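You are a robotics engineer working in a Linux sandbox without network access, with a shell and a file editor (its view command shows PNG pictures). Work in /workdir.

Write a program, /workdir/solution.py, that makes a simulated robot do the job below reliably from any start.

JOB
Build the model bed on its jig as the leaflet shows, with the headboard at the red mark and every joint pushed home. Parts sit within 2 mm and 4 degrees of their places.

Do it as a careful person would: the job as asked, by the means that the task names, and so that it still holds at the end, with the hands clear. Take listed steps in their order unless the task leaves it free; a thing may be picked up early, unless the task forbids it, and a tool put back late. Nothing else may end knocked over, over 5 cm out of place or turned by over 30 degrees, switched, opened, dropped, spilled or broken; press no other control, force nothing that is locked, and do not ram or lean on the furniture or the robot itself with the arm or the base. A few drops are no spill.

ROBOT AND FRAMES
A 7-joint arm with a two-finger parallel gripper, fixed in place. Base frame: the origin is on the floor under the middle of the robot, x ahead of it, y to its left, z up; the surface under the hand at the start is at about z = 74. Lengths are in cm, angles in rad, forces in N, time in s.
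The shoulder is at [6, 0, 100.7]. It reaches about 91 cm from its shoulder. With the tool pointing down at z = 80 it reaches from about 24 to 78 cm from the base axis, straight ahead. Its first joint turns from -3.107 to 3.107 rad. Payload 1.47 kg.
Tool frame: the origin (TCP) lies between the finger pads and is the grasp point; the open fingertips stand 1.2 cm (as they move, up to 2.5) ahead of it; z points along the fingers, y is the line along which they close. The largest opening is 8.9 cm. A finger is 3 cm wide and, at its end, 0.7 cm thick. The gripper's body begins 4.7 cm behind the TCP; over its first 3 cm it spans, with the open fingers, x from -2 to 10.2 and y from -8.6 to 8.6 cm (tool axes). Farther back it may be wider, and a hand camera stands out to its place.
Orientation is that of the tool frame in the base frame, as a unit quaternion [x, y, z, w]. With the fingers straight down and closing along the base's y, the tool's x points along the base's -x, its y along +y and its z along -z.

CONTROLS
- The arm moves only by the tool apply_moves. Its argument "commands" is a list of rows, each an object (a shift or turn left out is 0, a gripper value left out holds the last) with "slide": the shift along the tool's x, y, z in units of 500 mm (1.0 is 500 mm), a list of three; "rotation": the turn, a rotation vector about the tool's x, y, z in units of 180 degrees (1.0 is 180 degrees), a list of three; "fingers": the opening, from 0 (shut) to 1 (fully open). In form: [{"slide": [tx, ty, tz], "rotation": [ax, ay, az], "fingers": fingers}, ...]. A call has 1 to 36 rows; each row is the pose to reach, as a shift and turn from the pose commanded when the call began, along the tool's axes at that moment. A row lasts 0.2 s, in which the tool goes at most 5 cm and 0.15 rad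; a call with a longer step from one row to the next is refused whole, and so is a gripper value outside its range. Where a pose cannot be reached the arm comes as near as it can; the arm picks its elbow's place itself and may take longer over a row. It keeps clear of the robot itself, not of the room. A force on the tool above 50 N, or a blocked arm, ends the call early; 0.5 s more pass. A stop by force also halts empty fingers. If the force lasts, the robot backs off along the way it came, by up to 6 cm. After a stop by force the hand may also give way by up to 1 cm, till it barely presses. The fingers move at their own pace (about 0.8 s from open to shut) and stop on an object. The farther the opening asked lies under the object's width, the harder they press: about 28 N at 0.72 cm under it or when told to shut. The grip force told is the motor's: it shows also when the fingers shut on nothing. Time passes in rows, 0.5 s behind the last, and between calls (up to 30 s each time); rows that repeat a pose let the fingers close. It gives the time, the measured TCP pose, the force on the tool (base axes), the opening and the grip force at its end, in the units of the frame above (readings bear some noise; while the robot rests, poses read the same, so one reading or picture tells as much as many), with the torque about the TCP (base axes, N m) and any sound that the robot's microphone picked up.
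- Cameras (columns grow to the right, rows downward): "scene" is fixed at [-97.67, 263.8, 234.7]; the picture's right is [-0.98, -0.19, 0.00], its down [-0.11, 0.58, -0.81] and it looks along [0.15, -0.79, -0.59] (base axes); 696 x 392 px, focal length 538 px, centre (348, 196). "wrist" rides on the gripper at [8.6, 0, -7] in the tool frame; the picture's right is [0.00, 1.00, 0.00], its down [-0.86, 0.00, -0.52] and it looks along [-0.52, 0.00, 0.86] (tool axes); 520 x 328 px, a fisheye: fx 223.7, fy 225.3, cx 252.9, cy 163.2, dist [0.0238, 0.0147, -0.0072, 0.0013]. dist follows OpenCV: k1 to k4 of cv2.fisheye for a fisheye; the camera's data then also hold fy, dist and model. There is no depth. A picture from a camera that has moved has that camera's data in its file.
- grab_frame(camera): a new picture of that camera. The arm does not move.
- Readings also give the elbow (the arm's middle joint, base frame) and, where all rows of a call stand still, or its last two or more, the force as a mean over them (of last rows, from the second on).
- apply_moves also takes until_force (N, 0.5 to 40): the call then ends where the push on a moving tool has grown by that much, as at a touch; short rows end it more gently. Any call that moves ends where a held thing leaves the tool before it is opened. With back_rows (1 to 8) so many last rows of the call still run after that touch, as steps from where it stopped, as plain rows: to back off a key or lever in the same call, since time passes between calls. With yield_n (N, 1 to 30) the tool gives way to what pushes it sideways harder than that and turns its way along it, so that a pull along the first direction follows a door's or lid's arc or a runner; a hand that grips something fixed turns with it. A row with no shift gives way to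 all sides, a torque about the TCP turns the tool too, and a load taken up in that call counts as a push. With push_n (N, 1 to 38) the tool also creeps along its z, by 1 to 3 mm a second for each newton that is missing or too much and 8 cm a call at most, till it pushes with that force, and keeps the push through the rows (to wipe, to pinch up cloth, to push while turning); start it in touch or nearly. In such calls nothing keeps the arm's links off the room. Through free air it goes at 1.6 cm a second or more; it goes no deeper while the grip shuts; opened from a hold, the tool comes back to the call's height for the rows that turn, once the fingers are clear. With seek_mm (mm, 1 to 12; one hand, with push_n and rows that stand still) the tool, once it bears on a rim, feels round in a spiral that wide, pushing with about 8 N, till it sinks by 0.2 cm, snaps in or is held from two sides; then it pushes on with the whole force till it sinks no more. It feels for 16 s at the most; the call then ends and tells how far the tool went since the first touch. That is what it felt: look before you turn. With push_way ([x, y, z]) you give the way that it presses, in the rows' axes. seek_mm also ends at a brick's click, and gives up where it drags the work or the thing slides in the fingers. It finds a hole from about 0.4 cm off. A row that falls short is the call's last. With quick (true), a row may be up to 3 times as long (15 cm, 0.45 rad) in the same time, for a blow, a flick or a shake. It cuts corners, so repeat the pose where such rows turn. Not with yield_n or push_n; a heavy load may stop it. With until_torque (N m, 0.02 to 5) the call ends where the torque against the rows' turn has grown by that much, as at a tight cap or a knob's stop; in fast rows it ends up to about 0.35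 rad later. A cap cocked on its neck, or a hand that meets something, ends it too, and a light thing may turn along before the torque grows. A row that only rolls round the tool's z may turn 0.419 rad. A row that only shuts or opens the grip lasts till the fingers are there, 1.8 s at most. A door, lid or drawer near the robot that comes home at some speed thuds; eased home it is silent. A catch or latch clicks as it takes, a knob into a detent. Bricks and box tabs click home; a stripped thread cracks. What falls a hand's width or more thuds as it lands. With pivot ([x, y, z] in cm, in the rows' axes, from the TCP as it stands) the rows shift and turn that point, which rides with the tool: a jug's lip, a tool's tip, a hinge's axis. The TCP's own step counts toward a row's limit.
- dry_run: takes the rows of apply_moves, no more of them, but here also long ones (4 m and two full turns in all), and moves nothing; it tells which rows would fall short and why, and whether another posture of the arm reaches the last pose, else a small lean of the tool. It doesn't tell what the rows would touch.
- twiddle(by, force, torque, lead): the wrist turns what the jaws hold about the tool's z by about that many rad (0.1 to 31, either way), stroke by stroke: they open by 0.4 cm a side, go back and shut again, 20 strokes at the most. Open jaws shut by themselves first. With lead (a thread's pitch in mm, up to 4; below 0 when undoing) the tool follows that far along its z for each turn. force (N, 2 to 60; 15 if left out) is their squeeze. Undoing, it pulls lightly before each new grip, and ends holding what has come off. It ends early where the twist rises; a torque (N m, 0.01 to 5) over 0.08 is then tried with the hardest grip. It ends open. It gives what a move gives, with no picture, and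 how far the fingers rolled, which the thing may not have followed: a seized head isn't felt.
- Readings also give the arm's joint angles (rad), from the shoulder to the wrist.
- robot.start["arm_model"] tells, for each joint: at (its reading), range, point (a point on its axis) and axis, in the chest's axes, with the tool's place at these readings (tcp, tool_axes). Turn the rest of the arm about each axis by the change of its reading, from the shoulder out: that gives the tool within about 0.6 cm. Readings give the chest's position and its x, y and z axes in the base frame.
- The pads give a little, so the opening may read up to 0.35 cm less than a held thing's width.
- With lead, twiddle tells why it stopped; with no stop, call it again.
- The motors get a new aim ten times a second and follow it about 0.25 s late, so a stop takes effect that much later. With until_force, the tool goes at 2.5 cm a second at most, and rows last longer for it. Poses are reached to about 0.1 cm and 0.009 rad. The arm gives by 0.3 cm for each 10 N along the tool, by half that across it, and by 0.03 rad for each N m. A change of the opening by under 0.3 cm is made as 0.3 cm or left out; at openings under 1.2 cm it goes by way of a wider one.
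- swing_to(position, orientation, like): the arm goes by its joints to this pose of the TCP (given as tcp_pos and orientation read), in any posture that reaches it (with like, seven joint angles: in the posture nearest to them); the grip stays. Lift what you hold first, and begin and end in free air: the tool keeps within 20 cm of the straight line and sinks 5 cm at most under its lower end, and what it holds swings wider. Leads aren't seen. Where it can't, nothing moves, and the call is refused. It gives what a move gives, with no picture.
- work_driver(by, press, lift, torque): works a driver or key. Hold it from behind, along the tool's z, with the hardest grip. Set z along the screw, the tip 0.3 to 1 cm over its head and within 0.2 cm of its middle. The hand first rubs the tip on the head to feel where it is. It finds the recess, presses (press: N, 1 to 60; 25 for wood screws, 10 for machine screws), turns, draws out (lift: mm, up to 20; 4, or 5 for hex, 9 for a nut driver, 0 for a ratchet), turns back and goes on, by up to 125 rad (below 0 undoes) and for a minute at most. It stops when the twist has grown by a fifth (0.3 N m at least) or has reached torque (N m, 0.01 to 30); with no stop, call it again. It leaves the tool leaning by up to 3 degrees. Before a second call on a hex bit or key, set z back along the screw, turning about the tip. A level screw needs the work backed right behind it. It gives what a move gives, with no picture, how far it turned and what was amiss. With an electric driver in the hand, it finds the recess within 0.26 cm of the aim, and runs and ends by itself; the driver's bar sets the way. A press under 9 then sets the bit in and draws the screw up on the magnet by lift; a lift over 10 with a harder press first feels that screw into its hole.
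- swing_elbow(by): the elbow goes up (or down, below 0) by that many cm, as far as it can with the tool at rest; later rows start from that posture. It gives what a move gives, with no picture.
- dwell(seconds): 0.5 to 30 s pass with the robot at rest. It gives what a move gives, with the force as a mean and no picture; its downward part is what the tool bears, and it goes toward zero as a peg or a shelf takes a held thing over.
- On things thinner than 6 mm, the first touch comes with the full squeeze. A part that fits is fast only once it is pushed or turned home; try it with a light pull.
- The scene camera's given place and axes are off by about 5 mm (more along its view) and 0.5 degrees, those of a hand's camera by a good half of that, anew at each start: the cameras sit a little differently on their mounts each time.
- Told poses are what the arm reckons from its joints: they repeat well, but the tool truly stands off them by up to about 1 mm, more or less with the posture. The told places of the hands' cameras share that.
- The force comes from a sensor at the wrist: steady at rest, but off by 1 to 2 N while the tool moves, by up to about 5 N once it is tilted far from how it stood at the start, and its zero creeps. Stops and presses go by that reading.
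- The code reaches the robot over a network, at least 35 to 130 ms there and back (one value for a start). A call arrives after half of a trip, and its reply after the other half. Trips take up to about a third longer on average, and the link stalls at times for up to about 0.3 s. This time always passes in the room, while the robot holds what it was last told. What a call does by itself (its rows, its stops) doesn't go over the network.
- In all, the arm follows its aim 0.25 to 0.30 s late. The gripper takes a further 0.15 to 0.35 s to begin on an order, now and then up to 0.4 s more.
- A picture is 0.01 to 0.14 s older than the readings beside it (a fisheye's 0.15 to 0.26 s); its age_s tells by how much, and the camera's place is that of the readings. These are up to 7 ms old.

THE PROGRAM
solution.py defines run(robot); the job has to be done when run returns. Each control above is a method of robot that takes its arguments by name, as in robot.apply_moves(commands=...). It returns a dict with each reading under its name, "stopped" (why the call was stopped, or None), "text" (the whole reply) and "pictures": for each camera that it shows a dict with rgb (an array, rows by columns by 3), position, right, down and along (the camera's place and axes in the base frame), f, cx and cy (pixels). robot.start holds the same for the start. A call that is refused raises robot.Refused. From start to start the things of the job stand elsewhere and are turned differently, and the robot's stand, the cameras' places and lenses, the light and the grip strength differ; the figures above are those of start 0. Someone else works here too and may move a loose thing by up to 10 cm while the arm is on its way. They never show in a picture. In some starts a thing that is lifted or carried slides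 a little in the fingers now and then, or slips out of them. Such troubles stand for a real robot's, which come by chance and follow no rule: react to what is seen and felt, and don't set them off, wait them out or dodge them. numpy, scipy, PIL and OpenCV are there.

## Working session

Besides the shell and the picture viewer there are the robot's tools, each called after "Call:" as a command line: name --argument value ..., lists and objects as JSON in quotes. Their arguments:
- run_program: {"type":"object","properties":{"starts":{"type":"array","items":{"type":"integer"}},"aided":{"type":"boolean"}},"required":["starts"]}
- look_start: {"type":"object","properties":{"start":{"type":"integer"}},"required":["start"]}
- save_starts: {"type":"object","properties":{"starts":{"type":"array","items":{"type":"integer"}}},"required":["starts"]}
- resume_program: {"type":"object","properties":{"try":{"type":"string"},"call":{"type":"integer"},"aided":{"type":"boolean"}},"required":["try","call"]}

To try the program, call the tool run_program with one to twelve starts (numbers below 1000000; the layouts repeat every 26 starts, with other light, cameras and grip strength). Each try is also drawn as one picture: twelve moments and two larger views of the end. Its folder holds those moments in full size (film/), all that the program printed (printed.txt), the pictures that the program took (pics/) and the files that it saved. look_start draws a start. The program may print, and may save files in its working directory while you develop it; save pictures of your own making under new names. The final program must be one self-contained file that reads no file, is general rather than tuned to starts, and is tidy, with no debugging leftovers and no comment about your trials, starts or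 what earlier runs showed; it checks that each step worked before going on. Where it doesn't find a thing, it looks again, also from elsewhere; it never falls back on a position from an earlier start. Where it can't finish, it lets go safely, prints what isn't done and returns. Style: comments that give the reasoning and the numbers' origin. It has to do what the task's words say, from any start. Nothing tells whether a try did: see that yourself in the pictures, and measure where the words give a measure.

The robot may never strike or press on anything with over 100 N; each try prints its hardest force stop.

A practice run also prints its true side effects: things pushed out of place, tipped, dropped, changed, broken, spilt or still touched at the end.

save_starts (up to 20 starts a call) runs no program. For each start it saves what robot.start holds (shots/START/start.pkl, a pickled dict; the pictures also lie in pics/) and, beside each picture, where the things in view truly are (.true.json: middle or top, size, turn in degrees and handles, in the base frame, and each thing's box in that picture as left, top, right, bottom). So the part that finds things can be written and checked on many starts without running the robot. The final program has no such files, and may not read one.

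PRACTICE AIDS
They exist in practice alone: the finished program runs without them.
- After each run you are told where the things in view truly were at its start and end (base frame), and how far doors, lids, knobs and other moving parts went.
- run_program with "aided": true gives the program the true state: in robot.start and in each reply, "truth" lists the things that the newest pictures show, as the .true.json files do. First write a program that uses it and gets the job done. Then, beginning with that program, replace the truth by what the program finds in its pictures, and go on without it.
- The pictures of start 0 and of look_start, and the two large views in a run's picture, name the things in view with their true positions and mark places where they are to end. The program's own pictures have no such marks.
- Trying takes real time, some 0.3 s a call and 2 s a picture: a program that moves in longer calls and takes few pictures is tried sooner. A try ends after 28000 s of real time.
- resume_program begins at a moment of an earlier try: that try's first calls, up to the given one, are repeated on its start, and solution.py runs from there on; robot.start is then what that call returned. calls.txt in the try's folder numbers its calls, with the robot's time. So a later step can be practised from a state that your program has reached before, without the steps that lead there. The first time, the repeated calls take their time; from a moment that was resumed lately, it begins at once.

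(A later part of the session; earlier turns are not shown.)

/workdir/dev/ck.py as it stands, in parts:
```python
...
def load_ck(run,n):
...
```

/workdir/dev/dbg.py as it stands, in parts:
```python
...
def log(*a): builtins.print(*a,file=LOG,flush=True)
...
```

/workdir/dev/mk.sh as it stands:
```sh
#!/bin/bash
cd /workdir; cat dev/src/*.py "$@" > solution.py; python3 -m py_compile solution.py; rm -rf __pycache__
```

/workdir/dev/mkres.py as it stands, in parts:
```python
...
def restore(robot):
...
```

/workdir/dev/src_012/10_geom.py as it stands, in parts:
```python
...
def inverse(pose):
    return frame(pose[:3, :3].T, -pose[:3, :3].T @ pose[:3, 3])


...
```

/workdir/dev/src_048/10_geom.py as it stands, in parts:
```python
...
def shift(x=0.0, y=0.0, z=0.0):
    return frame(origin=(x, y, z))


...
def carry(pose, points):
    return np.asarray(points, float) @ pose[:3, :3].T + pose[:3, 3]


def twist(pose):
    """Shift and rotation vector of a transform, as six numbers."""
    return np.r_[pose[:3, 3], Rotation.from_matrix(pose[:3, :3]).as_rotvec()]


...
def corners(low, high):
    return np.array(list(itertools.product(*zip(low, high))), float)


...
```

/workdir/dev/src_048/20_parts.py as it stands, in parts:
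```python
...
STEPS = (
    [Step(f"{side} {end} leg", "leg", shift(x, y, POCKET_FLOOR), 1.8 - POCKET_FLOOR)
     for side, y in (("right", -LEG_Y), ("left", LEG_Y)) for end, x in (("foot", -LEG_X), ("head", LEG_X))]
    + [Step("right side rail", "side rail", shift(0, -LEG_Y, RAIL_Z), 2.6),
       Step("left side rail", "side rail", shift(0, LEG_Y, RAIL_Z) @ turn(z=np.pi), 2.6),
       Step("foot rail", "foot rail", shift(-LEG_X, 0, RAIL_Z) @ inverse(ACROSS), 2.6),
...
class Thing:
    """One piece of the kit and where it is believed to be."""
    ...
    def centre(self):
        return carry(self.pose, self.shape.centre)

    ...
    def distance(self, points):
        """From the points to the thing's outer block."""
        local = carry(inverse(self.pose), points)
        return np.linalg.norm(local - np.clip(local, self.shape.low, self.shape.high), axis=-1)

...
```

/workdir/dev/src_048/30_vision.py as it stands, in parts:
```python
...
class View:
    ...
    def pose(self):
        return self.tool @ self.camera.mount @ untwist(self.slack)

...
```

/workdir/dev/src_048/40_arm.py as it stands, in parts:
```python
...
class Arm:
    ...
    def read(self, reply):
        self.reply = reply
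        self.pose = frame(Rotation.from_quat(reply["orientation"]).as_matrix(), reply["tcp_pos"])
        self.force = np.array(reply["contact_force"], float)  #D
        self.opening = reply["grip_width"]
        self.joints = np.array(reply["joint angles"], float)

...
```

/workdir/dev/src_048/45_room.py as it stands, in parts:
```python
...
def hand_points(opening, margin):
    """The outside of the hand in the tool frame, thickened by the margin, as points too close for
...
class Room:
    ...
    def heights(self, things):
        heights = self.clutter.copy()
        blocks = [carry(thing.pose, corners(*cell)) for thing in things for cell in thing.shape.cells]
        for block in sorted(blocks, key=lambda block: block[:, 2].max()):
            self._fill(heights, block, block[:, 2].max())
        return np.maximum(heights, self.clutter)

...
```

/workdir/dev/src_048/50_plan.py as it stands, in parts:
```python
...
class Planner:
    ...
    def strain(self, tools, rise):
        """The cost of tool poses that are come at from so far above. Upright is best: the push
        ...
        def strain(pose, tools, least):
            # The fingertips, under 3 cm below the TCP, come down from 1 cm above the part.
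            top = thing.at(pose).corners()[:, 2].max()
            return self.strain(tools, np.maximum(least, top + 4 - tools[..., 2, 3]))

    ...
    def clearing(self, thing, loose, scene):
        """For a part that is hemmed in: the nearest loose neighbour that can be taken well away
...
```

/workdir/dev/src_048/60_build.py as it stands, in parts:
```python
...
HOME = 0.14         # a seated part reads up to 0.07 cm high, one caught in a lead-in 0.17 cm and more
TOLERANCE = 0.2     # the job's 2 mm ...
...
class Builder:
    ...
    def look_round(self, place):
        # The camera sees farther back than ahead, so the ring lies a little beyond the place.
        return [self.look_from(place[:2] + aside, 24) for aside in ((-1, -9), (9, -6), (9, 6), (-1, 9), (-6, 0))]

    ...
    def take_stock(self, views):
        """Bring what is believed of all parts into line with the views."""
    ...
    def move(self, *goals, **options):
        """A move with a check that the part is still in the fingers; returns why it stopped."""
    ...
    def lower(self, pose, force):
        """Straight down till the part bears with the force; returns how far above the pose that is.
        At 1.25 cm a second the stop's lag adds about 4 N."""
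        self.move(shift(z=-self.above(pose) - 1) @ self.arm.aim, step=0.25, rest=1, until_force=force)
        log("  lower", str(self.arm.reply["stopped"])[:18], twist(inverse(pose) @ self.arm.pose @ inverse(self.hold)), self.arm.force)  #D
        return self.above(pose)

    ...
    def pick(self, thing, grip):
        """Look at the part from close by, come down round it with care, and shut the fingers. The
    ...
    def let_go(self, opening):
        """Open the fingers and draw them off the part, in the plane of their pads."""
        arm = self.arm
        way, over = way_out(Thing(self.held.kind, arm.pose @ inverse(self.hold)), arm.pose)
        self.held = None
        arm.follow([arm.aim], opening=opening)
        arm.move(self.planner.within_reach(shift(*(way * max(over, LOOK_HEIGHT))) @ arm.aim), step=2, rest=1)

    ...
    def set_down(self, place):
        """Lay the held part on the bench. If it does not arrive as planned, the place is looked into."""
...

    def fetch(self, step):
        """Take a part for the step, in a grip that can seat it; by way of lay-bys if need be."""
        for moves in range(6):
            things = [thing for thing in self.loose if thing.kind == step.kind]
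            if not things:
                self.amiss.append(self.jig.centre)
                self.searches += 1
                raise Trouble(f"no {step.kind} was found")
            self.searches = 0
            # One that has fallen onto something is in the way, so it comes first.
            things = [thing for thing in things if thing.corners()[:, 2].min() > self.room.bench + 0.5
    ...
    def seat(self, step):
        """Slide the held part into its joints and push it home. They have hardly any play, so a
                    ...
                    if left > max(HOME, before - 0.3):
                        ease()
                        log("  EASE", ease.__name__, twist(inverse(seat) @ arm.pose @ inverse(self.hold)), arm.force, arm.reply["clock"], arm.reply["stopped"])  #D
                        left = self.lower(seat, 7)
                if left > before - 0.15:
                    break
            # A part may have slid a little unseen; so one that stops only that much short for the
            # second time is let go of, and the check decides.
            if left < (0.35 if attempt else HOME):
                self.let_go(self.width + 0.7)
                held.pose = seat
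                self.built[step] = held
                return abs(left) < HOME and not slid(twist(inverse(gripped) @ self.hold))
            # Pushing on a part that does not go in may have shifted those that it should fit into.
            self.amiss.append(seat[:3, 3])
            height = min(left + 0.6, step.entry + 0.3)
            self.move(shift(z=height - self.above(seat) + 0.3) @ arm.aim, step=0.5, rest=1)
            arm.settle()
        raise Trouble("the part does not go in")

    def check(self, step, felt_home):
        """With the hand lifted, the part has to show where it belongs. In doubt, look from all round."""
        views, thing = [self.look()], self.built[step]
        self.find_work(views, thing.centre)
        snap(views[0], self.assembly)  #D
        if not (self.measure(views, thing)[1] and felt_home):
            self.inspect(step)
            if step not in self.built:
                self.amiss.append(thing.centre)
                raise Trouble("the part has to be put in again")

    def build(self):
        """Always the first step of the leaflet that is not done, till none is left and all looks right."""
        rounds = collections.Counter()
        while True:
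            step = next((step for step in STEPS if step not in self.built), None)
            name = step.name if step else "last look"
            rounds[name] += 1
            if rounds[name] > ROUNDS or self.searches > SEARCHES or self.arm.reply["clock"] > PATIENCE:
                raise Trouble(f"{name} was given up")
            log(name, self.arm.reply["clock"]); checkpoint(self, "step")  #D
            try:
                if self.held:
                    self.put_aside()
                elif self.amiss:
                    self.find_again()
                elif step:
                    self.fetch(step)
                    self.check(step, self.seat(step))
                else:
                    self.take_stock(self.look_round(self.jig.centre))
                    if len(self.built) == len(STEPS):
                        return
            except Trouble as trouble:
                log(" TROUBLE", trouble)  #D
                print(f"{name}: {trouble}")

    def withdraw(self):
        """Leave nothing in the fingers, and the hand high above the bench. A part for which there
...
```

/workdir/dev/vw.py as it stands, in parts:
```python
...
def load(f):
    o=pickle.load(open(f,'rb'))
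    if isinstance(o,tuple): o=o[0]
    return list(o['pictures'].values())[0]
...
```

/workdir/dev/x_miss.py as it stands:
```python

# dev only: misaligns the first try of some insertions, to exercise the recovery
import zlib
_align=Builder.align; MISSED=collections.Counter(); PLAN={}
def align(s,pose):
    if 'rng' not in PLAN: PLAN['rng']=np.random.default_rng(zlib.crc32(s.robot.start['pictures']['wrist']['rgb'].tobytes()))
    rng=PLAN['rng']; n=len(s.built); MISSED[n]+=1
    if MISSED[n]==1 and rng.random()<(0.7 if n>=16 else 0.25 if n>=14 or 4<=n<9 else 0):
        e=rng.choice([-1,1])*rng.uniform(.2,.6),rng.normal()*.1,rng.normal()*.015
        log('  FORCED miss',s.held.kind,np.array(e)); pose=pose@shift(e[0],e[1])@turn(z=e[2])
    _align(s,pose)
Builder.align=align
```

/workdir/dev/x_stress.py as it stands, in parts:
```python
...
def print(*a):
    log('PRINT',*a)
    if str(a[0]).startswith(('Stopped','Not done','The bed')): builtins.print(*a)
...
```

```bash
cd /workdir && cat dev/src/45_room.py dev/src/37_space.py
```

```text
# ----------------------------------------------------------------------------------------------
# Keeping clear of the room
# ----------------------------------------------------------------------------------------------

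@functools.lru_cache(None)
def hand_points(opening, margin):
    """The outside of the hand in the tool frame, thickened by the margin, as points too close for
    a post's prong to pass between. The body is as given, 0.3 cm larger: links (which close in
    with the fingers), housing, camera and flange."""
    # A finger counts as a wedge, from its 0.7 cm end to its hinge 6 cm up and 3.2 cm out.
    x, share, up = lattice((-1.5 - margin, 0, 0), (1.5 + margin, 1, 6.8), 0.4).T
    y = opening / 2 - margin + share * (0.7 + 0.42 * up + 2 * margin)
    fingers = [np.c_[x, side * y, tip_reach(opening) - up] for side in (-1, 1)]
    links = max(5.8, 4.5 + opening / 2)
    boxes = [((-2.3, -links, -7.7), (2.3, links, -4.4)), ((-4.1, -5.8, -15), (4.1, 5.8, -7.7)),
             ((2.3, -4, -13), (10.7, 4, -4.4)), ((-4.5, -4.5, -20), (4.5, 4.5, -15))]
    body = [lattice(np.subtract(low, margin), np.add(high, margin), 0.7) for low, high in boxes]
    # The wrist joint, 4.5 cm thick each way, lies 7.6 cm to any side of the tool's z.
    wrist = [(12 * np.cos(a), 12 * np.sin(a), z) for a in np.arange(0, 6.28, 0.1) for z in (-20, -25, -30)]
    return np.vstack(fingers + body + [wrist])


@functools.lru_cache(None)
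def mitten(opening):
    """The hand with the gap between its fingers filled: on the way, nothing may get into that."""
    return np.unique(np.vstack([hand_points(round(share * opening, 1), 0) for share in (0, 0.35, 0.7, 1)]), axis=0)


class Room:
    """The height of everything on the bench, as a map."""

    CELL = 0.1

    def __init__(self, plan, jig, parts):
        """Starts from what a plan at bench height shows besides the jig and the parts."""
        self.low, self.bench = plan.low, np.float32(plan.height)
        for thing in [jig] + parts:
            plan.erase(thing)
        redness, yellowness, lightness = np.moveaxis(cv2.blur(plan.tint, (3, 3)), -1, 0)
        y, x = plan.low[::-1, None, None] + plan.CELL * np.indices(plan.seen.shape)
        heights = np.zeros(plan.seen.shape, np.float32)
        # Wares such as trays count as 4 cm high (the tray is 3.5). What is dark in front of the parts is the floor.
        wares = (plan.red > 0.15) | ((lightness < -1) & (x > jig.centre[0] - 15))
        for patch in self._patches(wares & (cv2.erode(plan.unexplained, np.ones((7, 7))) > 0), 15, 1):
            heights[patch] = 4
        # Leaflets stand at the back, leaning away at 60 degrees; paper is 0.12 bluer than the bench.
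        paper = (redness + yellowness < -0.075) & (lightness > -0.15) & (x > jig.centre[0] + 8)
        for patch in self._patches(paper, 3, 25):
            # The foot is the edge that comes closest to the patch's middle. Only near it is the
            # width true: what stands higher is smeared sideways in the plan.
            yaws = np.arange(-15, 16) * 0.02
            depths = np.outer(np.cos(yaws), x[patch]) + np.outer(np.sin(yaws), y[patch])
            k = (depths.mean(1) - depths.min(1)).argmin()
            back = np.cos(yaws[k]) * x + np.sin(yaws[k]) * y - depths[k].min() + 0.3
            along = np.cos(yaws[k]) * y - np.sin(yaws[k]) * x
            width = along[patch & paper & (back < 9)]
            within = (back > 0) & (along > width.min() - 1) & (along < width.max() + 1)
            heights = np.maximum(heights, within * (1 + 1.9 * back).clip(max=35))
        scale = plan.CELL / self.CELL
        heights = cv2.dilate(heights.astype(np.float32), np.ones((3, 3)))
        self.clutter = self.bench + cv2.resize(heights, None, fx=scale, fy=scale, interpolation=cv2.INTER_NEAREST)
        # The jig stands square on the bench, so a rectangle round the kit as laid out is surely bench.
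        kit = carry(inverse(jig.pose), np.vstack([part.corners() for part in parts]))
        outline = carry(jig.pose, corners(kit.min(0) - 1.5, kit.max(0) + 1.5))
        self.used = self._fill(np.zeros(self.clutter.shape, np.uint8), outline, 1) > 0
        self.front = outline[:, 0].min()    # the bench's front edge may be as near as this

    def _fill(self, chart, points, value):
        cells = np.round((points[:, :2] - self.low) / self.CELL).astype(np.int32)
        return cv2.fillConvexPoly(chart, cv2.convexHull(cells), value)

    @staticmethod
    def _patches(mask, speck, gap):
        """The mask as convex patches of 10 square cm or more, specks dropped and gaps bridged (cells)."""
        mask = cv2.morphologyEx(mask.astype(np.uint8), cv2.MORPH_OPEN, np.ones((speck, speck)))
        count, labels = cv2.connectedComponents(cv2.dilate(mask, np.ones((gap, gap))))
        for label in range(1, count):
            cells = np.argwhere((labels == label) & (mask > 0))[:, ::-1].astype(np.int32)
            if len(cells) * Plan.CELL ** 2 > 10:
                yield cv2.fillConvexPoly(np.zeros_like(mask), cv2.convexHull(cells), 1) > 0

    def heights(self, things):
        heights = self.clutter.copy()
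        blocks = [carry(thing.pose, corners(*cell)) for thing in things for cell in thing.shape.cells]
        for block in sorted(blocks, key=lambda block: block[:, 2].max()):
            self._fill(heights, block, block[:, 2].max())
        return np.maximum(heights, self.clutter)

    def read(self, chart, points):
        index = np.round((points[..., :2] - self.low) / self.CELL).astype(int)
        index = np.clip(index, 0, np.array(chart.shape[::-1]) - 1)
        return chart[index[..., 1], index[..., 0]]

    def headroom(self, heights, points):
        """How far the lowest of the points is above whatever is under it."""
        return (points[:, 2] - self.read(heights, points)).min()

    def admits(self, thing):
        """Whether a part can lie so: not in the wares, whose rims look much like rails, nor in the
        bench. Only an end that juts out over the edge may dip below its top."""
        points = carry(thing.pose, thing.shape.points)
        sunk = (points[:, 2] < self.bench - 0.4) & self.read(self.used, points)
        return thing.centre[2] > self.read(self.clutter, thing.centre) and not sunk.any()


# ----------------------------------------------------------------------------------------------
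# Finding a fallen part that leans on others: its long edges are located in space first
# ----------------------------------------------------------------------------------------------

class Sketch:
    """The straight edges in a view that no known thing accounts for. They are found in the view
    redrawn as by a pinhole camera that looks straight down, where straight lines stay straight."""

    FOCAL, HALF = 220, 330      # pixels; as sharp as the fisheye, and 56 degrees to each side

    def __init__(self, view, scene):
        self.eye = view.pose[:3, 3]
        pixels = view.pixels(self.eye + self.rays(np.indices((2 * self.HALF,) * 2).T))
        known = np.uint8(~view.shows(pixels))
        known[self.index(self.cells(np.vstack([sightings(view, thing, scene)[0] for thing in scene])))] = 1
        known = cv2.dilate(known, np.ones((5, 5)))
        # Red tells the woods' faces apart, blue tells cherry from the bench.
        image = np.uint8(70 * np.log(view.colours(pixels) / 8 + 1))
        found = [cv2.createLineSegmentDetector().detect(image[..., channel].copy())[0] for channel in (0, 2)]
        ends = np.vstack([np.zeros((0, 2, 2))] + [some.reshape(-1, 2, 2) for some in found if some is not None])
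        fresh = known[self.index(np.linspace(ends[:, 0], ends[:, 1], 12))].mean(0) < 0.7
        ends = ends[fresh & (np.linalg.norm(ends[:, 1] - ends[:, 0], axis=1) > 16)]
        self.ends = self.rays(ends)
        self.lines = cv2.polylines(np.zeros_like(known), list(np.int32(np.round(ends))), False, 1, 2)

    def rays(self, cells):
        return np.insert((cells - self.HALF) / self.FOCAL, 2, -1, axis=-1)

    def cells(self, points):
        sight = points - self.eye
        return self.HALF + self.FOCAL * sight[..., :2] / np.maximum(-sight[..., 2:], 0.1)

    def index(self, cells):
        return tuple(np.moveaxis(np.round(cells).astype(int).clip(0, 2 * self.HALF - 1), -1, 0)[::-1])


def long_edges(views, scene, room, longest, count):
    """The longest unexplained edges above the free bench that most views agree on, each as a
    frame at its middle with x along it. Any two edges from two views define one."""
    sketches, lines = [Sketch(view, scene) for view in views], []
    for one, two in itertools.permutations(sketches, 2):
        if np.linalg.norm(one.eye - two.eye) > 30:
            continue
        planes = np.cross(two.ends[:, 0], two.ends[:, 1])
        depths = (planes @ (two.eye - one.eye))[:, None, None] / (np.einsum("mk,nek->mne", planes, one.ends) + 1e-9)
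        ends = (one.eye + depths[..., None] * one.ends).reshape(-1, 2, 3)
        lines.append(ends[(np.abs(ends[..., 2] - room.bench - 9.7) < 10).all(1)])
    lines = np.vstack(lines)
    middles, lengths = lines.mean(1), np.linalg.norm(lines[:, 1] - lines[:, 0], axis=1)
    samples = np.linspace(lines[:, 0], lines[:, 1], 12)
    agreeing = sum(sketch.lines[sketch.index(sketch.cells(samples))].mean(0) for sketch in sketches)
    scores = (agreeing - 2.2) * np.sqrt(lengths) * (lengths < longest + 0.5) * (middles[:, 2] > room.bench + 0.4)
    # An edge that runs along the surface of something is that of a shadow.
    for thing in scene:
        scores *= thing.distance(samples[::5]).mean(0) > 0.4
    scores *= room.read(cv2.dilate(room.clutter, np.ones((21, 21))), middles) <= room.bench
    for _ in range(count):
        if not (scores > 0).any():
            return
        best = scores.argmax()
        along = unit(lines[best, 1] - lines[best, 0])
        yield frame(Rotation.align_vectors([along], [(1, 0, 0)])[0].as_matrix(), middles[best])
        scores[np.linalg.norm(np.cross(lines - middles[best], along), axis=2).max(1) < 0.6] = 0


ANY_WAY = (0.4, 0.4, 0.4, 0.1, 0.1, 0.1)    # the give of a part that may lean


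def flips(thing):
    """The thing turned over and end for end: its block stays, its pockets change sides."""
    shape = thing.shape
    for attitude in shape.attitudes[1:]:
        if (shape.extent(attitude) == shape.size).all():
            yield Thing(thing.kind, thing.pose @ shift(*shape.centre) @ attitude)


def along_edge(views, kind, edge, scene):
    """The best pose of a part that has this long edge: first its roll round it, then its place along it."""
    shape = SHAPES[kind]

    def worth(thing):
        return merit(views, thing, scene + [thing])

    blocks = {tuple(shape.extent(attitude)): attitude for attitude in shape.attitudes
              if shape.extent(attitude)[0] > shape.size.max() / 2}
    guesses = []
    for attitude, roll in itertools.product(blocks.values(), np.arange(16) * np.pi / 8):
        guesses.append(Thing(kind, edge @ turn(x=roll) @ shift(0, *shape.extent(attitude)[1:] / 2) @ attitude))
        fit(views, [Body(guesses[-1:], (0.01, 0.1, 0.1, 0.3, 0.02, 0.02), edge)], guesses[-1:], (5, 3, 2))
    slides = [shift(*(by * edge[:3, 0])) for by in np.arange(-shape.size.max() / 2, shape.size.max() / 2, 0.7)]
    guesses = [max((Thing(kind, slide @ guess.pose) for slide in slides), key=worth)
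               for guess in sorted(guesses, key=worth)[-2:]]
    guesses += [flip for guess in guesses for flip in flips(guess)]
    for guess in guesses:
        refine(views, guess, scene + [guess], ANY_WAY)
    return max(guesses, key=worth)


def search_space(views, wanted, scene, room, bare):
    """Find the wanted kinds of part however they lie, as long as they rest on something."""
    guesses, found = [], []
    heights = cv2.dilate(room.heights(scene), np.ones((5, 5)))
    for edge in long_edges(views, scene, room, max(SHAPES[kind].size.max() for kind in wanted), 12):
        if any(guess.distance(edge[:3, 3]) < 0.5 for _, guess in guesses):
            continue
        around = [thing for thing in scene if thing.distance(edge[:3, 3]) < 25]
        for kind in sorted(set(wanted)):
            near = nearest_views(views, Thing(kind, edge), 6)
            guess = along_edge(near, kind, edge, around)
            points = carry(guess.pose, guess.shape.points)
            met, expected = (count.sum() for count in evidence(near, guess, around + [guess]))  #D
            log("   edge", edge[:3, 3], kind, guess.centre, f"{met / (expected + 1):.2f}", evs(near, guess, around + [guess]), right_wood(near, guess, around, bare), [t.kind for t in around if overlap(guess, t)], f"{room.headroom(heights, points):.2f}")  #D
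            if (plain_to_see(near, guess, around + [guess]) and right_wood(near, guess, around, bare)
                    and room.admits(guess) and room.headroom(heights, points) < 0.4
                    and not any(overlap(guess, other) for other in around)):
                guesses.append((merit(near, guess, around + [guess]), guess))
    for _, guess in sorted(guesses, key=lambda guess: -guess[0]):
        if (sum(thing.kind == guess.kind for thing in found) < wanted.count(guess.kind)
                and not any(overlap(guess, other) for other in found)):
            found.append(guess)
    return found
```

```bash
cd /workdir; sync; cut -c1-260 dev/ck.py | head -40; cut -c1-260 dev/mkres.py | head -40; cut -c1-200 dev/x_r.py | head -30
```

```text
exec(open('/workdir/dev/common.py').read())
class FakeArm(Arm):
    def __init__(s,c):
        s.kinematics=Kinematics.__new__(Kinematics); s.kinematics.__dict__.update(c['kin']); s.read(c['reply']); s.aim=c['aim']
def load_ck(run,n):
    d=glob.glob('/workdir/runs/'+run)[0]
    c=pickle.load(open(f'{d}/c{n:04d}.pkl','rb'))
    b=Builder.__new__(Builder); T=lambda t:None if t is None else Thing(*t)
    b.jig=T(c['jig']); b.loose=[T(t) for t in c['loose']]; b.built={STEPS[i]:T(t) for i,t in enumerate(c['built'].values())} if any(',' in k for k in c['built']) else {next(q for q in STEPS if q.name==k):T(t) for k,t in c['built'].items()}; b.held=T(c['held'])
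    b.width=c.get('width'); b.amiss=[] if c.get('lost_at') is None else [c['lost_at']]
    b.arm=FakeArm(c); b.camera=Camera.__new__(Camera); b.camera.__dict__.update(c['cam']); b.surveyed=c['surveyed']
    b.room=Room.__new__(Room); b.room.__dict__.update(dict(np.load(d+'/room.npz'))); b.planner=Planner(b.arm,b.room,b.jig)
    ys,xs=np.nonzero(b.room.used); b.room.front=b.room.low[0]+.1*xs.min()
    if int(run[:3])<28: b.room.used[max(0,ys.min()-15):ys.max()+15,xs.min()-15:xs.max()+15]=True
    return b
def changes(run,lim=0.5):
    d=glob.glob('/workdir/runs/'+run)[0]; prev=None
    for f in sorted(glob.glob(d+'/c0*.pkl')):
        c=pickle.load(open(f,'rb')); L=[Thing(*t) for t in c['loose']]
        if prev is not None:
            for t in L:
                same=[p for p in prev if p.kind==t.kind]
                if not same: print(f[-8:],'new',t.kind,t.centre); continue
                p=min(same,key=lambda p:np.linalg.norm(p.centre-t.centre))
                if np.linalg.norm(p.centre-t.centre)>lim:
                    gone=[q.centre for q in same if min(np.linalg.norm(q.centre-u.centre) for u in L if u.kind==t.kind)>lim]
                    print(f[-8:],t.kind,gone,'->',t.centre,twist(t.pose)[3:])
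        prev=L
# usage: mkres.py run call  -> dev/state.py with restore(robot)
import sys,base64,zlib,pickle,glob,numpy as np
d=glob.glob('/workdir/runs/'+sys.argv[1])[0]
c=pickle.load(open(f'{d}/c{int(sys.argv[2]):04d}.pkl','rb')); room=dict(np.load(d+'/room.npz'))
blob=base64.b64encode(zlib.compress(pickle.dumps((c,room)),9)).decode()
open('/workdir/dev/state.py','w').write(f'''
def restore(robot):
    import base64,zlib
    c,room=pickle.loads(zlib.decompress(base64.b64decode("{blob}")))
    b=Builder.__new__(Builder); T=lambda t:None if t is None else Thing(*t)
    b.robot=robot=Counted(robot); NC[0]={int(sys.argv[2])}
    b.jig=T(c['jig']); b.loose=[T(t) for t in c['loose']]; b.built={{next(q for q in STEPS if q.name==k):T(t) for k,t in c['built'].items()}}; b.held=T(c['held']); b.hold=c['hold']
    b.width=c.get('width'); b.amiss=[] if c.get('lost_at') is None else [c['lost_at']]
    a=b.arm=Arm.__new__(Arm); a.robot=robot; a.kinematics=Kinematics.__new__(Kinematics); a.kinematics.__dict__.update(c['kin']); a.read(c['reply']); a.aim=c['aim']
    b.camera=Camera.__new__(Camera); b.camera.__dict__.update(c['cam']); b.surveyed=c['surveyed']
    b.room=Room.__new__(Room); b.room.__dict__.update(room); b.planner=Planner(b.arm,b.room,b.jig)
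    return b
''')
print(len(blob))
def run(robot):
    b=restore(robot)
    try: b.seat(STEPS[13])
    except Trouble as t: print(t)
    print(b.arm.joints)
```

```bash
cd /workdir && cat > dev/t.py <<'E'
exec(open('/workdir/dev/ck.py').read())
c=pickle.load(open('runs/048_start2/c0241.pkl','rb'))
b=load_ck('048_start2',241); b.hold=c['hold']
for t in b.loose:
    if t.kind=='side rail': print(t.centre,twist(t.pose)[3:], t.corners()[:,2].min(), t.corners()[:,2].max())
step=STEPS[0]; seat=b.jig.pose@step.seat; print(seat[:3,3])
H=b.room.heights(b.scene)
tool=shift(z=.4)@seat@b.hold
for op,m in ((3.2,0),(3.8,.15)):
  for z in (0,.4):
    tool=shift(z=z)@seat@b.hold
    P=carry(tool,hand_points(op,m)); h=P[:,2]-b.room.read(H,P); print(op,m,z,h.min(),P[h.argmin()])
print(b.planner.strain(seat@b.hold,1.1), twist(b.hold))
E
python3 dev/t.py; cat dev/src/35_find.py | sed -n 1,400p | grep -n "def " 
```

```text
[41.173  9.662 75.321] [ 0.002 -0.006 -1.702] 73.98503072990287 76.65690613409002
[72.898 12.057 79.513] [-0.014 -0.001  1.615] 78.08733086961313 80.93961951364541
[72.415  0.927 75.093]
3.2 0 0 -3.4545802777938377 [73.959 -0.175 77.485]
3.2 0 0.4 -3.054580277793832 [73.959 -0.175 77.885]
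3.8 0.15 0 1.5801653746236326 [69.618  2.614 77.476]
3.8 0.15 0.4 1.9801653746236383 [69.618  2.614 77.876]
0.1750879803983721 [ 0.032  0.064  4.825  3.134  0.    -0.005]
8:def tints(rgb):
20:    def __init__(self, views, low, high, height, known=()):
42:    def wood(self, wood):
56:    def erase(self, thing):
60:    def bars(self, wood, length, width):
67:        def mean(picture, along, across, at=(0, 0)):
91:def rests(kind, any_way=False):
98:def nearest_views(views, thing, count):
102:    def worth(view):
107:def evidence(views, thing, scene):
125:def merit(views, thing, scene):
131:def borne_out(views, thing, scene, share=0.5):
137:def plain_to_see(views, thing, scene):
144:def gone(views, thing, scene):
150:def right_wood(views, thing, scene, bare):
163:def refine(views, thing, scene, give, anchor=None):
181:def overlap(part, other):
186:def search(views, plan, floor, wanted, scene, any_way=False):
221:def find_jig(views, bench):
```

```bash
cd /workdir && awk '/^left side rail/{f=1} f' runs/048_start9/log.txt | cut -c1-200 | grep -v "   edge\|\[v\|checkpoint" | head -52; grep -c "UNSEATED .*side rail" runs/04[0-4]*/log.txt runs/03[0189]*/log.txt | grep -v ":0"; grep -l "side rail: it does not sit" runs/043*/printed.txt
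```

```text
left side rail 288.6
  see side rail True ev 195/226 38/44
 pick side rail cost 0.6 tilt 0.00 roll 0.00 moved [-0.037 -0.082  0.001] None w 1.2 22.5 [ 0.03  -0.075 -0.059]
  free [ 0.004 -0.049 -0.003] gain 3.3 True
  hand [-0.014  0.027 -0.013 -0.001 -0.001  0.002] work [ 0.027 -0.015 -0.003] ev 85/98 15/24
  free [ 0.014 -0.037  0.001] gain -11.7 True
  hand [-0.009 -0.007 -0.018 -0.001 -0.     0.   ] work [-0.023 -0.024  0.042] ev 84/96 17/23
  FORCED miss side rail [ 0.385  0.092 -0.013]
  align 2 [-0.063  0.062 -0.009 -0.     0.002  0.004]
  lower stopped in row 9:  [ 0.352  0.139  1.332  0.001  0.009 -0.018] [-0.5 -0.3  0.8]
  EASE wiggle [ 0.328  0.219  1.351  0.001  0.004 -0.021] [-1.9  0.   6.9] 314.7 None
  lower stopped in row 3:  [ 0.333  0.205  1.341 -0.     0.002 -0.018] [-0.6 -0.4  1.7]
  EASE feel_round [ 0.601 -0.072 -0.27   0.008 -0.057 -0.001] [ 0.2 -0.1  0.9] 326.7 stopped in row 3: it sank and bears again, or is held from two sides; the commanded pose is now the measured one
  lower stopped in row 3:  [ 0.591 -0.053 -0.27   0.011 -0.057 -0.001] [0.1 0.5 0.4]
  measure side rail 1 [-0.01  -0.585 -0.09 ] 0.006 ev 175/198 39/49
  SWING [50.16  1.94 87.8 ] [43.441 -5.952 89.125] [ 0.96   0.038 -0.894  2.292 -0.044  0.82   1.667]
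  measure side rail 5 [-0.013 -0.643  0.025] 0.007 ev 1157/1444 273/375
  UNSEATED left side rail
 TROUBLE the part has to be put in again
left side rail 351.3
  measure side rail 4 [-0.007  0.039 -0.017] 0.004 ev 365/562 158/218
  measure leg 5 [-0.014 -0.01  -0.009] 0.012 ev 257/366 161/206
  measure leg 5 [-0.004 -0.004 -0.029] 0.010 ev 259/371 146/198
 find again [50.278  2.501 79.329] []
left side rail 365.3
  see side rail True ev 189/223 38/44
 pick side rail cost 0.6 tilt 0.01 roll 0.01 moved [-0.06   0.025 -0.001] None w 1.2 22.6 [-0.016 -0.062  0.014]
  free [-0.012 -0.    -0.004] gain 2.0 True
  hand [-0.059  0.027 -0.005  0.003 -0.001 -0.001] work [0.043 0.067 0.045] ev 78/98 19/22
  free [-0.004  0.003 -0.002] gain 0.4 True
  hand [-0.008 -0.019 -0.002  0.002 -0.001 -0.001] work [0.026 0.078 0.036] ev 77/97 18/22
  align 1 [-0.048  0.019  0.01   0.003  0.009  0.002]
  lower stopped in row 7:  [-0.087  0.008  1.85   0.003  0.009  0.002] [-0.4  0.3  1.6]
  EASE wiggle [-0.031  0.08   1.78  -0.     0.001  0.   ] [-1.2  0.1  5.8] 387.9 None
  lower stopped in row 3:  [-0.021  0.042  1.77  -0.006  0.001 -0.001] [-1.4 -0.2  1.3]
  EASE feel_round [ 0.406 -0.026 -0.128 -0.011 -0.118 -0.004] [-0.3 -0.3  0.9] 394.1 stopped in row 3: it sank and bears again, or is held from two sides; the commanded pose is now the measured one
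  lower stopped in row 3:  [ 0.391 -0.001 -0.128 -0.01  -0.119 -0.004] [-0.3  0.1  1. ]
  measure side rail 1 [-0.013 -0.306 -0.029] 0.009 ev 186/218 38/42
  measure side rail 5 [ 0.009 -0.201  0.006] 0.010 ev 1125/1441 281/375
  UNSEATED left side rail
 TROUBLE the part has to be put in again
left side rail 415.0
  measure side rail 4 [-0.018  0.061  0.002] 0.010 ev 426/561 155/214
  measure leg 5 [ 0.052 -0.034 -0.015] 0.008 ev 238/350 156/204
  measure leg 5 [-0.017 -0.026  0.004] 0.005 ev 243/372 146/203
 find again [50.303  2.481 79.333] []
left side rail 429.0
  see side rail True ev 191/223 39/44
 pick side rail cost 0.6 tilt 0.01 roll 0.01 moved [-0.031  0.039 -0.001] None w 1.2 22.9 [-0.027 -0.048  0.014]
  free [ 0.002 -0.012 -0.002] gain 1.1 True
  hand [-0.021  0.017 -0.009  0.002 -0.001 -0.001] work [0.037 0.092 0.033] ev 78/99 18/22
  free [ 0.007 -0.016  0.001] gain 1.1 True
runs/041_start135/log.txt:1
runs/042_start142/log.txt:1
runs/038_start97/log.txt:1
```

```bash
cd /workdir && cat > dev/t.py <<'E'
import glob,re
for f in sorted(glob.glob('runs/0[34]*/log.txt')):
    cur=None; out=[]; L=open(f).read().split('\n')
    blocks=[]; 
    for l in L:
        m=re.match(r'^([a-z][a-z0-9 ]+) (\d+\.\d)$',l)
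        if m: cur=m.group(1); blocks.append([cur,m.group(2),[]]); continue
        if blocks and 'side rail' in cur:
            if 'checkpoint hover' in l: blocks[-1][2].append('|')
            m=re.match(r'\s+(lower|EASE) (.*?)\[(.*?)\]',l)
            if m and '|' in blocks[-1][2]:
                v=[float(x) for x in m.group(3).split()]
                blocks[-1][2].append((m.group(2).strip()[:4] if m.group(1)=='EASE' else 'L')+f'({v[0]:.2f},{v[1]:.2f},{v[2]:.2f})')
            if 'UNSEATED' in l: blocks[-1][2].append(l.strip())
            m=re.match(r'\s+measure side rail 1 \[(.*?)\]',l)
            if m: blocks[-1][2].append('m'+str([round(float(x),2) for x in m.group(1).split()]))
    for b in blocks:
        s=' '.join(b[2])
        if 'wigg' in s or 'UNSEATED' in s: print(f[5:-8],b[0][:5],s[:230])
E
python3 dev/t.py; ls runs/0[34]*/log.txt | wc -l
```

```text
038_start97 right | L(0.05,-0.04,0.35) wigg(0.05,-0.06,0.35) L(0.05,-0.05,0.35) feel(-0.88,0.13,-0.27) L(-0.89,0.10,-0.28) m[0.0, -0.79, 0.07] UNSEATED right side rail
039_start113 right | L(0.00,-0.02,0.28) wigg(0.01,-0.08,0.28) L(0.00,-0.05,0.27) feel(-0.14,0.11,-0.11) L(-0.11,0.06,-0.14) m[-0.01, -0.02, 0.02]
041_start135 right | L(0.01,-0.00,0.32) wigg(0.01,-0.07,0.30) L(0.01,-0.05,0.30) feel(-0.40,0.25,0.12) L(-0.41,0.16,0.05) m[0.01, -0.37, -0.04] UNSEATED right side rail
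042_start142 right | L(-0.05,-0.05,0.32) wigg(-0.04,-0.09,0.31) L(-0.04,-0.09,0.31) feel(-0.43,0.06,-0.48) L(-0.41,0.03,-0.49) m[0.01, -0.36, -0.04] UNSEATED right side rail
042_start145 left  | L(-0.06,-0.01,0.31) wigg(-0.09,0.09,0.26) L(-0.08,0.06,0.25) feel(0.20,-0.08,-0.47) L(0.26,-0.02,-0.51) m[-0.01, 0.02, 0.03]
048_start2 right | L(0.48,-0.05,0.01) m[0.02, 0.37, -0.16] UNSEATED right side rail
048_start2 right | L(0.02,-0.07,1.84) wigg(0.05,-0.09,1.83) L(0.08,-0.04,1.83) feel(-0.42,-0.54,-0.17) L(-0.40,-0.55,-0.20) m[0.03, -0.34, 0.02] UNSEATED right side rail
048_start2 right UNSEATED right foot leg
048_start25 left  | L(0.52,-0.03,-0.01) m[-0.02, -0.46, -0.03] UNSEATED left side rail
048_start9 right | L(0.52,0.06,1.50) wigg(0.48,-0.01,-0.07) L(0.49,0.02,-0.09) m[-0.01, 0.48, -0.13] UNSEATED right side rail
048_start9 left  | L(0.35,0.14,1.33) wigg(0.33,0.22,1.35) L(0.33,0.20,1.34) feel(0.60,-0.07,-0.27) L(0.59,-0.05,-0.27) m[-0.01, -0.58, -0.09] UNSEATED left side rail
048_start9 left  | L(-0.09,0.01,1.85) wigg(-0.03,0.08,1.78) L(-0.02,0.04,1.77) feel(0.41,-0.03,-0.13) L(0.39,-0.00,-0.13) m[-0.01, -0.31, -0.03] UNSEATED left side rail
93
```

```bash
cd /workdir && python3 - <<'E'
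p='dev/src/60_build.py'; s=open(p).read()
s=s.replace('''    def fetch(self, step):
        """Take a part for the step, in a grip that can seat it; by way of lay-bys if need be."""
''','''    def clear_seat(self, step):
        """Take away a part of another kind that has come to lie over the step's seat. Says whether it did."""
        seated = Thing(step.kind, self.jig.pose @ step.seat)
        ceiling = np.inf, np.inf, seated.centre[2]
        over = [thing for thing in self.loose if thing.kind != step.kind
                and seated.distance(np.minimum(carry(thing.pose, thing.shape.points), ceiling)).min() < 0.2]
        thing, grip = self.planner.clearing(seated, over, self.scene) or (None, None)
        if over: log(" OVER THE SEAT", [thing.kind for thing in over], bool(grip))  #D
        if grip:
            self.pick(thing, grip)
            self.set_down(grip.goal)
        return bool(grip)

    def fetch(self, step):
        """Take a part for the step, in a grip that can seat it; by way of lay-bys if need be."""
''')
s=s.replace('''            if left < (0.35 if attempt else HOME):
                self.let_go(self.width + 0.7)
''','''            if left < (0.35 if attempt else HOME):
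                if step.kind == "side rail":
                    self.slide_back(seat)
                self.let_go(self.width + 0.7)
''')
s=s.replace('''    def check(self, step, felt_home):
''','''    def slide_back(self, seat):
        """Nothing holds a side rail lengthwise, so it can drift while it feels its way in. It is slid
        back just off the floor of its slots: lifted out again, it could take a leg with it."""
        arm = self.arm
        drift = carry(inverse(seat) @ arm.pose @ inverse(self.hold), self.held.shape.centre)[0]
        if abs(drift) > 0.75 * TOLERANCE:
            lifted = shift(z=0.2) @ arm.aim
            self.move(lifted, shift(*(-drift * seat[:3, 0])) @ lifted, step=0.25, rest=1)
            log("  SLIDE BACK", drift)  #D
            self.lower(seat, 7)

    def check(self, step, felt_home):
''')
s=s.replace('''                elif step:
                    self.fetch(step)
                    self.check(step, self.seat(step))
                else:
                    self.take_stock(self.look_round(self.jig.centre))
                    if len(self.built) == len(STEPS):
                        return
''','''                elif not step:
                    self.take_stock(self.look_round(self.jig.centre))
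                    if len(self.built) == len(STEPS):
                        return
                elif not self.clear_seat(step):
                    self.fetch(step)
                    self.check(step, self.seat(step))
''')
open(p,'w').write(s)
E
diff dev/src/60_build.py dev/src_048/60_build.py | head -70
cat > dev/t.py <<'E'
exec(open('/workdir/dev/ck.py').read())
# does clear_seat ever fire on ordinary checkpoints?
n=0
for d in sorted(glob.glob('runs/04[0-2]_*')+glob.glob('runs/048_*')):
    hits=[]
    for f in sorted(glob.glob(d+'/c0*.pkl')):
        c=pickle.load(open(f,'rb'))
        if c['held'] is not None: continue
        step=next((q for q in STEPS if q.name not in c['built']),None)
        if not step: continue
        seated=Thing(step.kind,c['jig'][1]@step.seat); n+=1
        for t in map(lambda t:Thing(*t),c['loose']):
            if t.kind!=step.kind and seated.distance(np.minimum(carry(t.pose,t.shape.points),(np.inf,np.inf,seated.centre[2]))).min()<.2: hits.append((f[-8:-4],step.name,t.kind))
    if hits: print(d,hits[:4],len(hits))
print(n)
b=load_ck('048_start2',220); step=STEPS[0]; seated=Thing(step.kind,b.jig.pose@step.seat)
over=[t for t in b.loose if t.kind=='side rail' and t.centre[0]>60]
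t0=time.time(); r=b.planner.clearing(seated,over,b.scene); print(r and (r[1].cost,r[1].goal[:3,3]),time.time()-t0)
E
python3 dev/t.py
```

```text
494,506d493
<     def clear_seat(self, step):
<         """Take away a part of another kind that has come to lie over the step's seat. Says whether it did."""
<         seated = Thing(step.kind, self.jig.pose @ step.seat)
<         ceiling = np.inf, np.inf, seated.centre[2]
<         over = [thing for thing in self.loose if thing.kind != step.kind
<                 and seated.distance(np.minimum(carry(thing.pose, thing.shape.points), ceiling)).min() < 0.2]
<         thing, grip = self.planner.clearing(seated, over, self.scene) or (None, None)
<         if over: log(" OVER THE SEAT", [thing.kind for thing in over], bool(grip))  #D
<         if grip:
<             self.pick(thing, grip)
<             self.set_down(grip.goal)
<         return bool(grip)
< 
578,579d564
<                 if step.kind == "side rail":
<                     self.slide_back(seat)
591,601d575
<     def slide_back(self, seat):
<         """Nothing holds a side rail lengthwise, so it can drift while it feels its way in. It is slid
<         back just off the floor of its slots: lifted out again, it could take a leg with it."""
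<         arm = self.arm
<         drift = carry(inverse(seat) @ arm.pose @ inverse(self.hold), self.held.shape.centre)[0]
<         if abs(drift) > 0.75 * TOLERANCE:
<             lifted = shift(z=0.2) @ arm.aim
<             self.move(lifted, shift(*(-drift * seat[:3, 0])) @ lifted, step=0.25, rest=1)
<             log("  SLIDE BACK", drift)  #D
<             self.lower(seat, 7)
< 
628c602,605
<                 elif not step:
---
>                 elif step:
>                     self.fetch(step)
>                     self.check(step, self.seat(step))
>                 else:
632,634d608
<                 elif not self.clear_seat(step):
<                     self.fetch(step)
<                     self.check(step, self.seat(step))
runs/048_start2 [('0220', 'right foot leg', 'side rail'), ('0247', 'right foot leg', 'side rail'), ('0262', 'right foot leg', 'side rail'), ('0279', 'right foot leg', 'side rail')] 17
937
(np.float64(0.2956230599233766), array([47.905, 14.475, 74.082])) 0.6703977584838867
```

```bash
cd /workdir && python3 dev/mkres.py 048_start2 220 && cat > dev/x_r.py <<'E'

def run(robot):
    b=restore(robot); b.searches=0
    try: b.build()
    except Trouble as t: print('Stopped',t)
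    finally: b.withdraw()
    print([s.name for s in STEPS if s not in b.built])
E
dev/mk.sh dev/dbg.py dev/state.py dev/x_r.py; sed -n 218,223p runs/048_start2/calls.txt | cut -c1-150; sync
```

```text
97956
218 496.8 s grab_frame
219 499.7 s apply_moves
220 499.8 s grab_frame
221 536.8 s apply_moves
222 536.8 s grab_frame
223 537.9 s apply_moves
```

Call:
resume_program --try "048_start2" --call 220

```text
start 2: the program ran to its end; ended at 1045 s after 328 calls; force stops 0; side effects: none; picture: runs/049_start2/film.png
truly, at the start (base frame, cm): model leg middle [44.2, 35.5, 76.8], turned -72.0 degrees; model leg middle [40.6, 42.5, 76.8], turned -61.0 degrees; model leg middle [42.6, -19.9, 76.8], turned -158.0 degrees; model leg middle [47.2, -8.7, 76.8], turned 154.0 degrees; long side rail middle [41.2, 9.7, 75.3], turned -97.0 degrees; long side rail middle [48.8, 21.8, 75.3], turned 91.0 degrees; foot rail middle [62.8, -6.6, 75.3], turned -3.0 degrees; notched head rail middle [65.3, 31.4, 75.3], turned -179.0 degrees; centre beam middle [65.3, -10.6, 74.7], turned 3.0 degrees; model slat middle [67.0, -14.5, 74.5], turned -1.0 degrees; model slat middle [73.4, -20.2, 74.5], turned -5.0 degrees; model slat middle [66.3, -25.3, 74.5], turned -1.0 degrees; model slat middle [67.5, -29.9, 74.5], turned 6.0 degrees; model slat middle [70.1, 55.9, 74.5], turned 2.0 degrees; forked post middle [48.6, 46.6, 75.0], turned 14.0 degrees; forked post middle [50.3, -20.0, 75.0], turned -18.0 degrees
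truly, at the end (base frame, cm): model leg middle [55.3, 1.1, 77.8], turned -90.0 degrees; model leg middle [72.3, 24.1, 77.8], turned -90.0 degrees; model leg middle [55.3, 24.0, 77.8], turned -90.0 degrees; model leg middle [72.3, 1.0, 77.8], turned -90.0 degrees; long side rail middle [55.3, 12.6, 79.3], turned -90.0 degrees; long side rail middle [72.3, 12.6, 79.3], turned 90.0 degrees; foot rail middle [63.9, 1.0, 79.3], turned 0.0 degrees; notched head rail middle [63.8, 24.1, 79.3], turned -180.0 degrees; centre beam middle [63.8, 12.6, 79.3], turned 90.0 degrees; model slat middle [63.9, 4.9, 80.5], turned 0.0 degrees; model slat middle [63.8, 16.3, 80.5], turned 0.0 degrees; model slat middle [63.9, 8.8, 80.5], turned 0.0 degrees; model slat middle [63.8, 12.6, 80.5], turned 0.0 degrees; model slat middle [63.8, 20.2, 80.5], turned 0.0 degrees; forked post middle [69.3, 24.1, 83.8], turned -90.0 degrees; forked post middle [58.3, 24.1, 83.8], turned -90.0 degrees
[]
```

```bash
cd /workdir && grep -v "   edge\|\[v\|checkpoint" runs/049_start2/log.txt | cut -c1-170 | head -40; grep -c TROUBLE runs/049_start2/log.txt; for r in 041_start135 042_start142 042_start145; do grep -A1 -E "^(right|left) side rail" runs/$r/log.txt | head -8; done
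```

```text
right foot leg 499.7
 OVER THE SEAT ['side rail'] True
  see side rail True ev 197/224 38/42
 pick side rail cost 0.3 tilt 0.02 roll 0.01 moved [-0.026 -0.029 -0.002] None w 1.2 23.9 [-0.046 -0.024  0.037]
  free [-0.01  -0.009 -0.007] gain 1.4 True
  hand [ 0.01   0.007 -0.005 -0.002 -0.002 -0.   ] work [ 0.021 -0.02   0.005] ev 81/102 18/22
  free [-0.025  0.006 -0.009] gain 1.6 True
  hand [-0.     0.001 -0.005 -0.002 -0.002  0.002] work [ 0.05  -0.007  0.055] ev 87/103 17/21
  lower stopped in row 5:  [-0.02   0.024 -0.012  0.002  0.001 -0.006] [ 0.1  0.1 -0.3]
right foot leg 522.7
  see leg True ev 107/144 28/42
 pick leg cost 2.4 tilt 0.29 roll -0.00 moved [-0.093 -0.034  0.003] None w 3.2 23.7 [0.013 0.028 0.023]
  free [-0.069 -0.015  0.057] gain 11.2 True
  hand [-0.004  0.019  0.01   0.005  0.     0.   ] work [-0.022  0.007  0.025] ev 61/106 19/34
  free [-0.087  0.016  0.063] gain 12.2 True
  hand [-0.011  0.003 -0.004  0.002  0.     0.001] work [0.028 0.011 0.026] ev 64/106 20/34
  align 1 [ 0.042 -0.039 -0.004 -0.003 -0.002  0.   ]
  lower stopped in row 7:  [-0.178 -0.016  0.064 -0.001  0.009 -0.002] [ 0.1 -2.2  1.1]
  measure leg 1 [ 0.017 -0.026  0.   ] 0.014 ev 108/150 25/32
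right side rail 545.1
  see side rail True ev 169/195 40/42
 pick side rail cost 0.4 tilt 0.00 roll 0.00 moved [0.006 0.099 0.003] None w 1.2 24.4 [ 0.015  0.044 -0.005]
  free [-0.036  0.019 -0.01 ] gain 2.2 True
  hand [-0.009  0.052 -0.007 -0.001 -0.002  0.004] work [0.077 0.014 0.031] ev 86/103 18/21
  free [ 0.016 -0.024  0.004] gain 0.8 True
  hand [ 0.005  0.006 -0.014 -0.001  0.001  0.   ] work [-0.006 -0.013 -0.033] ev 86/103 17/21
  align 1 [ 0.035  0.017 -0.03   0.003 -0.006  0.002]
  lower stopped in row 15: [ 0.098 -0.034  0.06   0.006 -0.     0.002] [ 0.1 -0.1  1.1]
  measure side rail 1 [0.009 0.051 0.02 ] 0.014 ev 173/195 38/42
left side rail 566.2
  see side rail True ev 195/227 39/42
 pick side rail cost 0.3 tilt 0.01 roll 0.01 moved [ 0.022  0.033 -0.   ] None w 1.2 23.7 [-0.016  0.052 -0.008]
  free [-0.045  0.045 -0.009] gain 1.0 True
  hand [-0.02   0.015 -0.001  0.002 -0.002  0.004] work [ 0.082 -0.046 -0.   ] ev 93/105 19/20
  draw in [8. 0. 0.] None
  free [-0.004  0.002 -0.002] gain 0.3 True
  hand [-0.004  0.001 -0.002  0.    -0.     0.   ] work [0.033 0.047 0.005] ev 85/105 19/20
  align 2 [ 0.048  0.013  0.018  0.005 -0.008 -0.003]
  lower stopped in row 15: [ 0.054  0.029 -0.002  0.004 -0.006 -0.001] [0.1 0.3 0.3]
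  measure side rail 1 [-0.002 -0.021 -0.025] 0.006 ev 167/195 38/46
0
right side rail 208.7
   <checkpoint step call 114>
--
right side rail 268.8
   <checkpoint step call 142>
--
right side rail 283.3
   <checkpoint step call 152>
right side rail 242.2
   <checkpoint step call 119>
--
right side rail 306.1
   <checkpoint step call 148>
--
right side rail 320.4
   <checkpoint step call 158>
right side rail 203.6
   <checkpoint step call 106>
--
left side rail 228.8
   <checkpoint step call 121>
```

View /workdir/runs/049_start2/film.png

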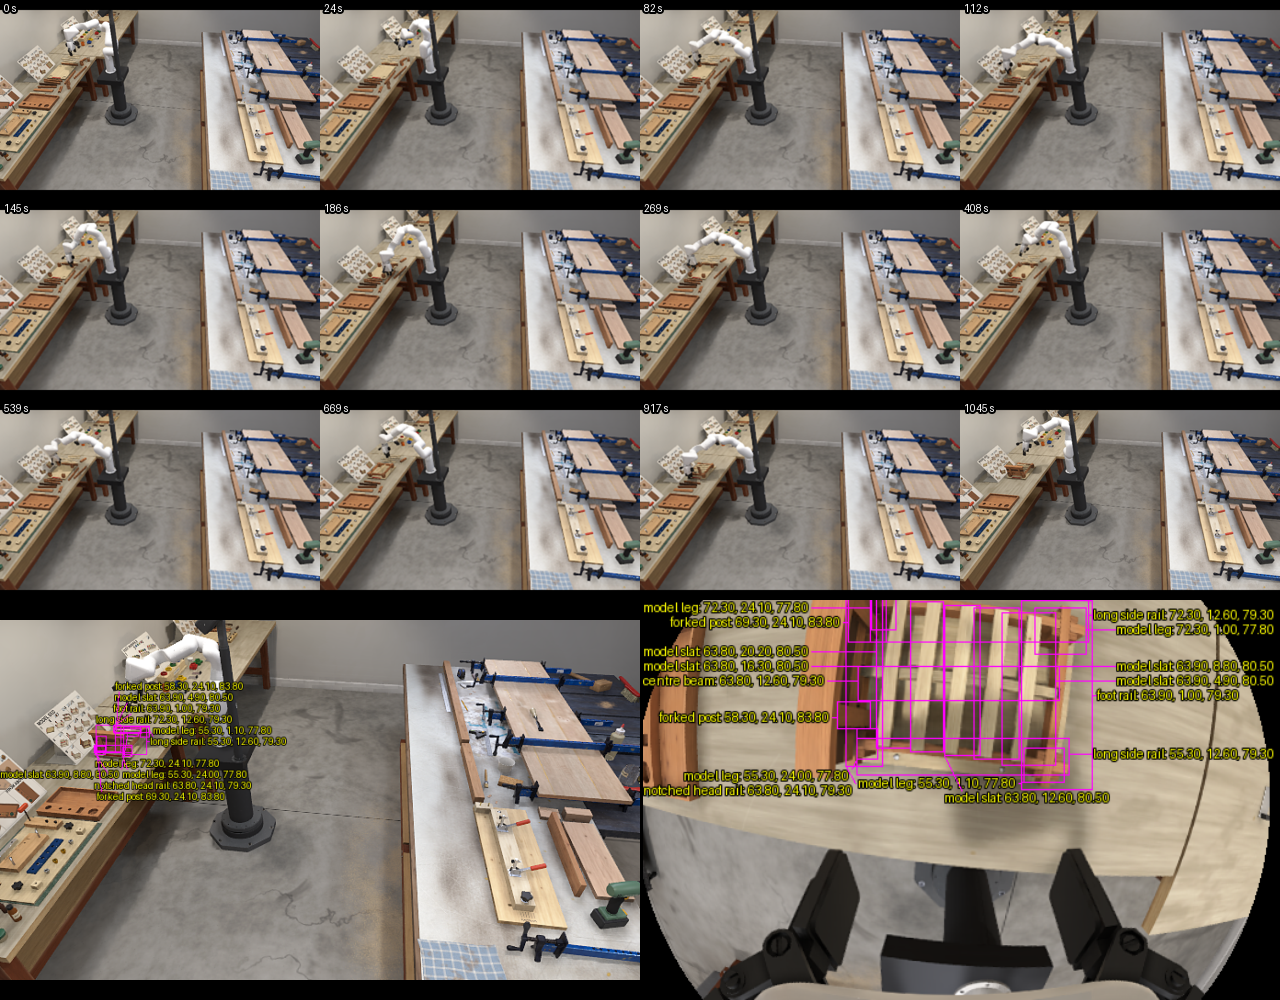

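```bash
cd /workdir && sed -i 's/rng.random()<(0.7 if n>=16 else 0.25 if n>=14 or 4<=n<9 else 0)/rng.random()<(0.9 if 4<=n<6 else 0.5 if n>=14 or 6<=n<9 else 0.15)/' dev/x_miss.py && grep -n "rng.random" dev/x_miss.py && dev/mk.sh dev/dbg.py dev/x_miss.py && cp -r dev/src dev/src_050; sync
```

```text
8:    if MISSED[n]==1 and rng.random()<(0.9 if 4<=n<6 else 0.5 if n>=14 or 6<=n<9 else 0.15):
```

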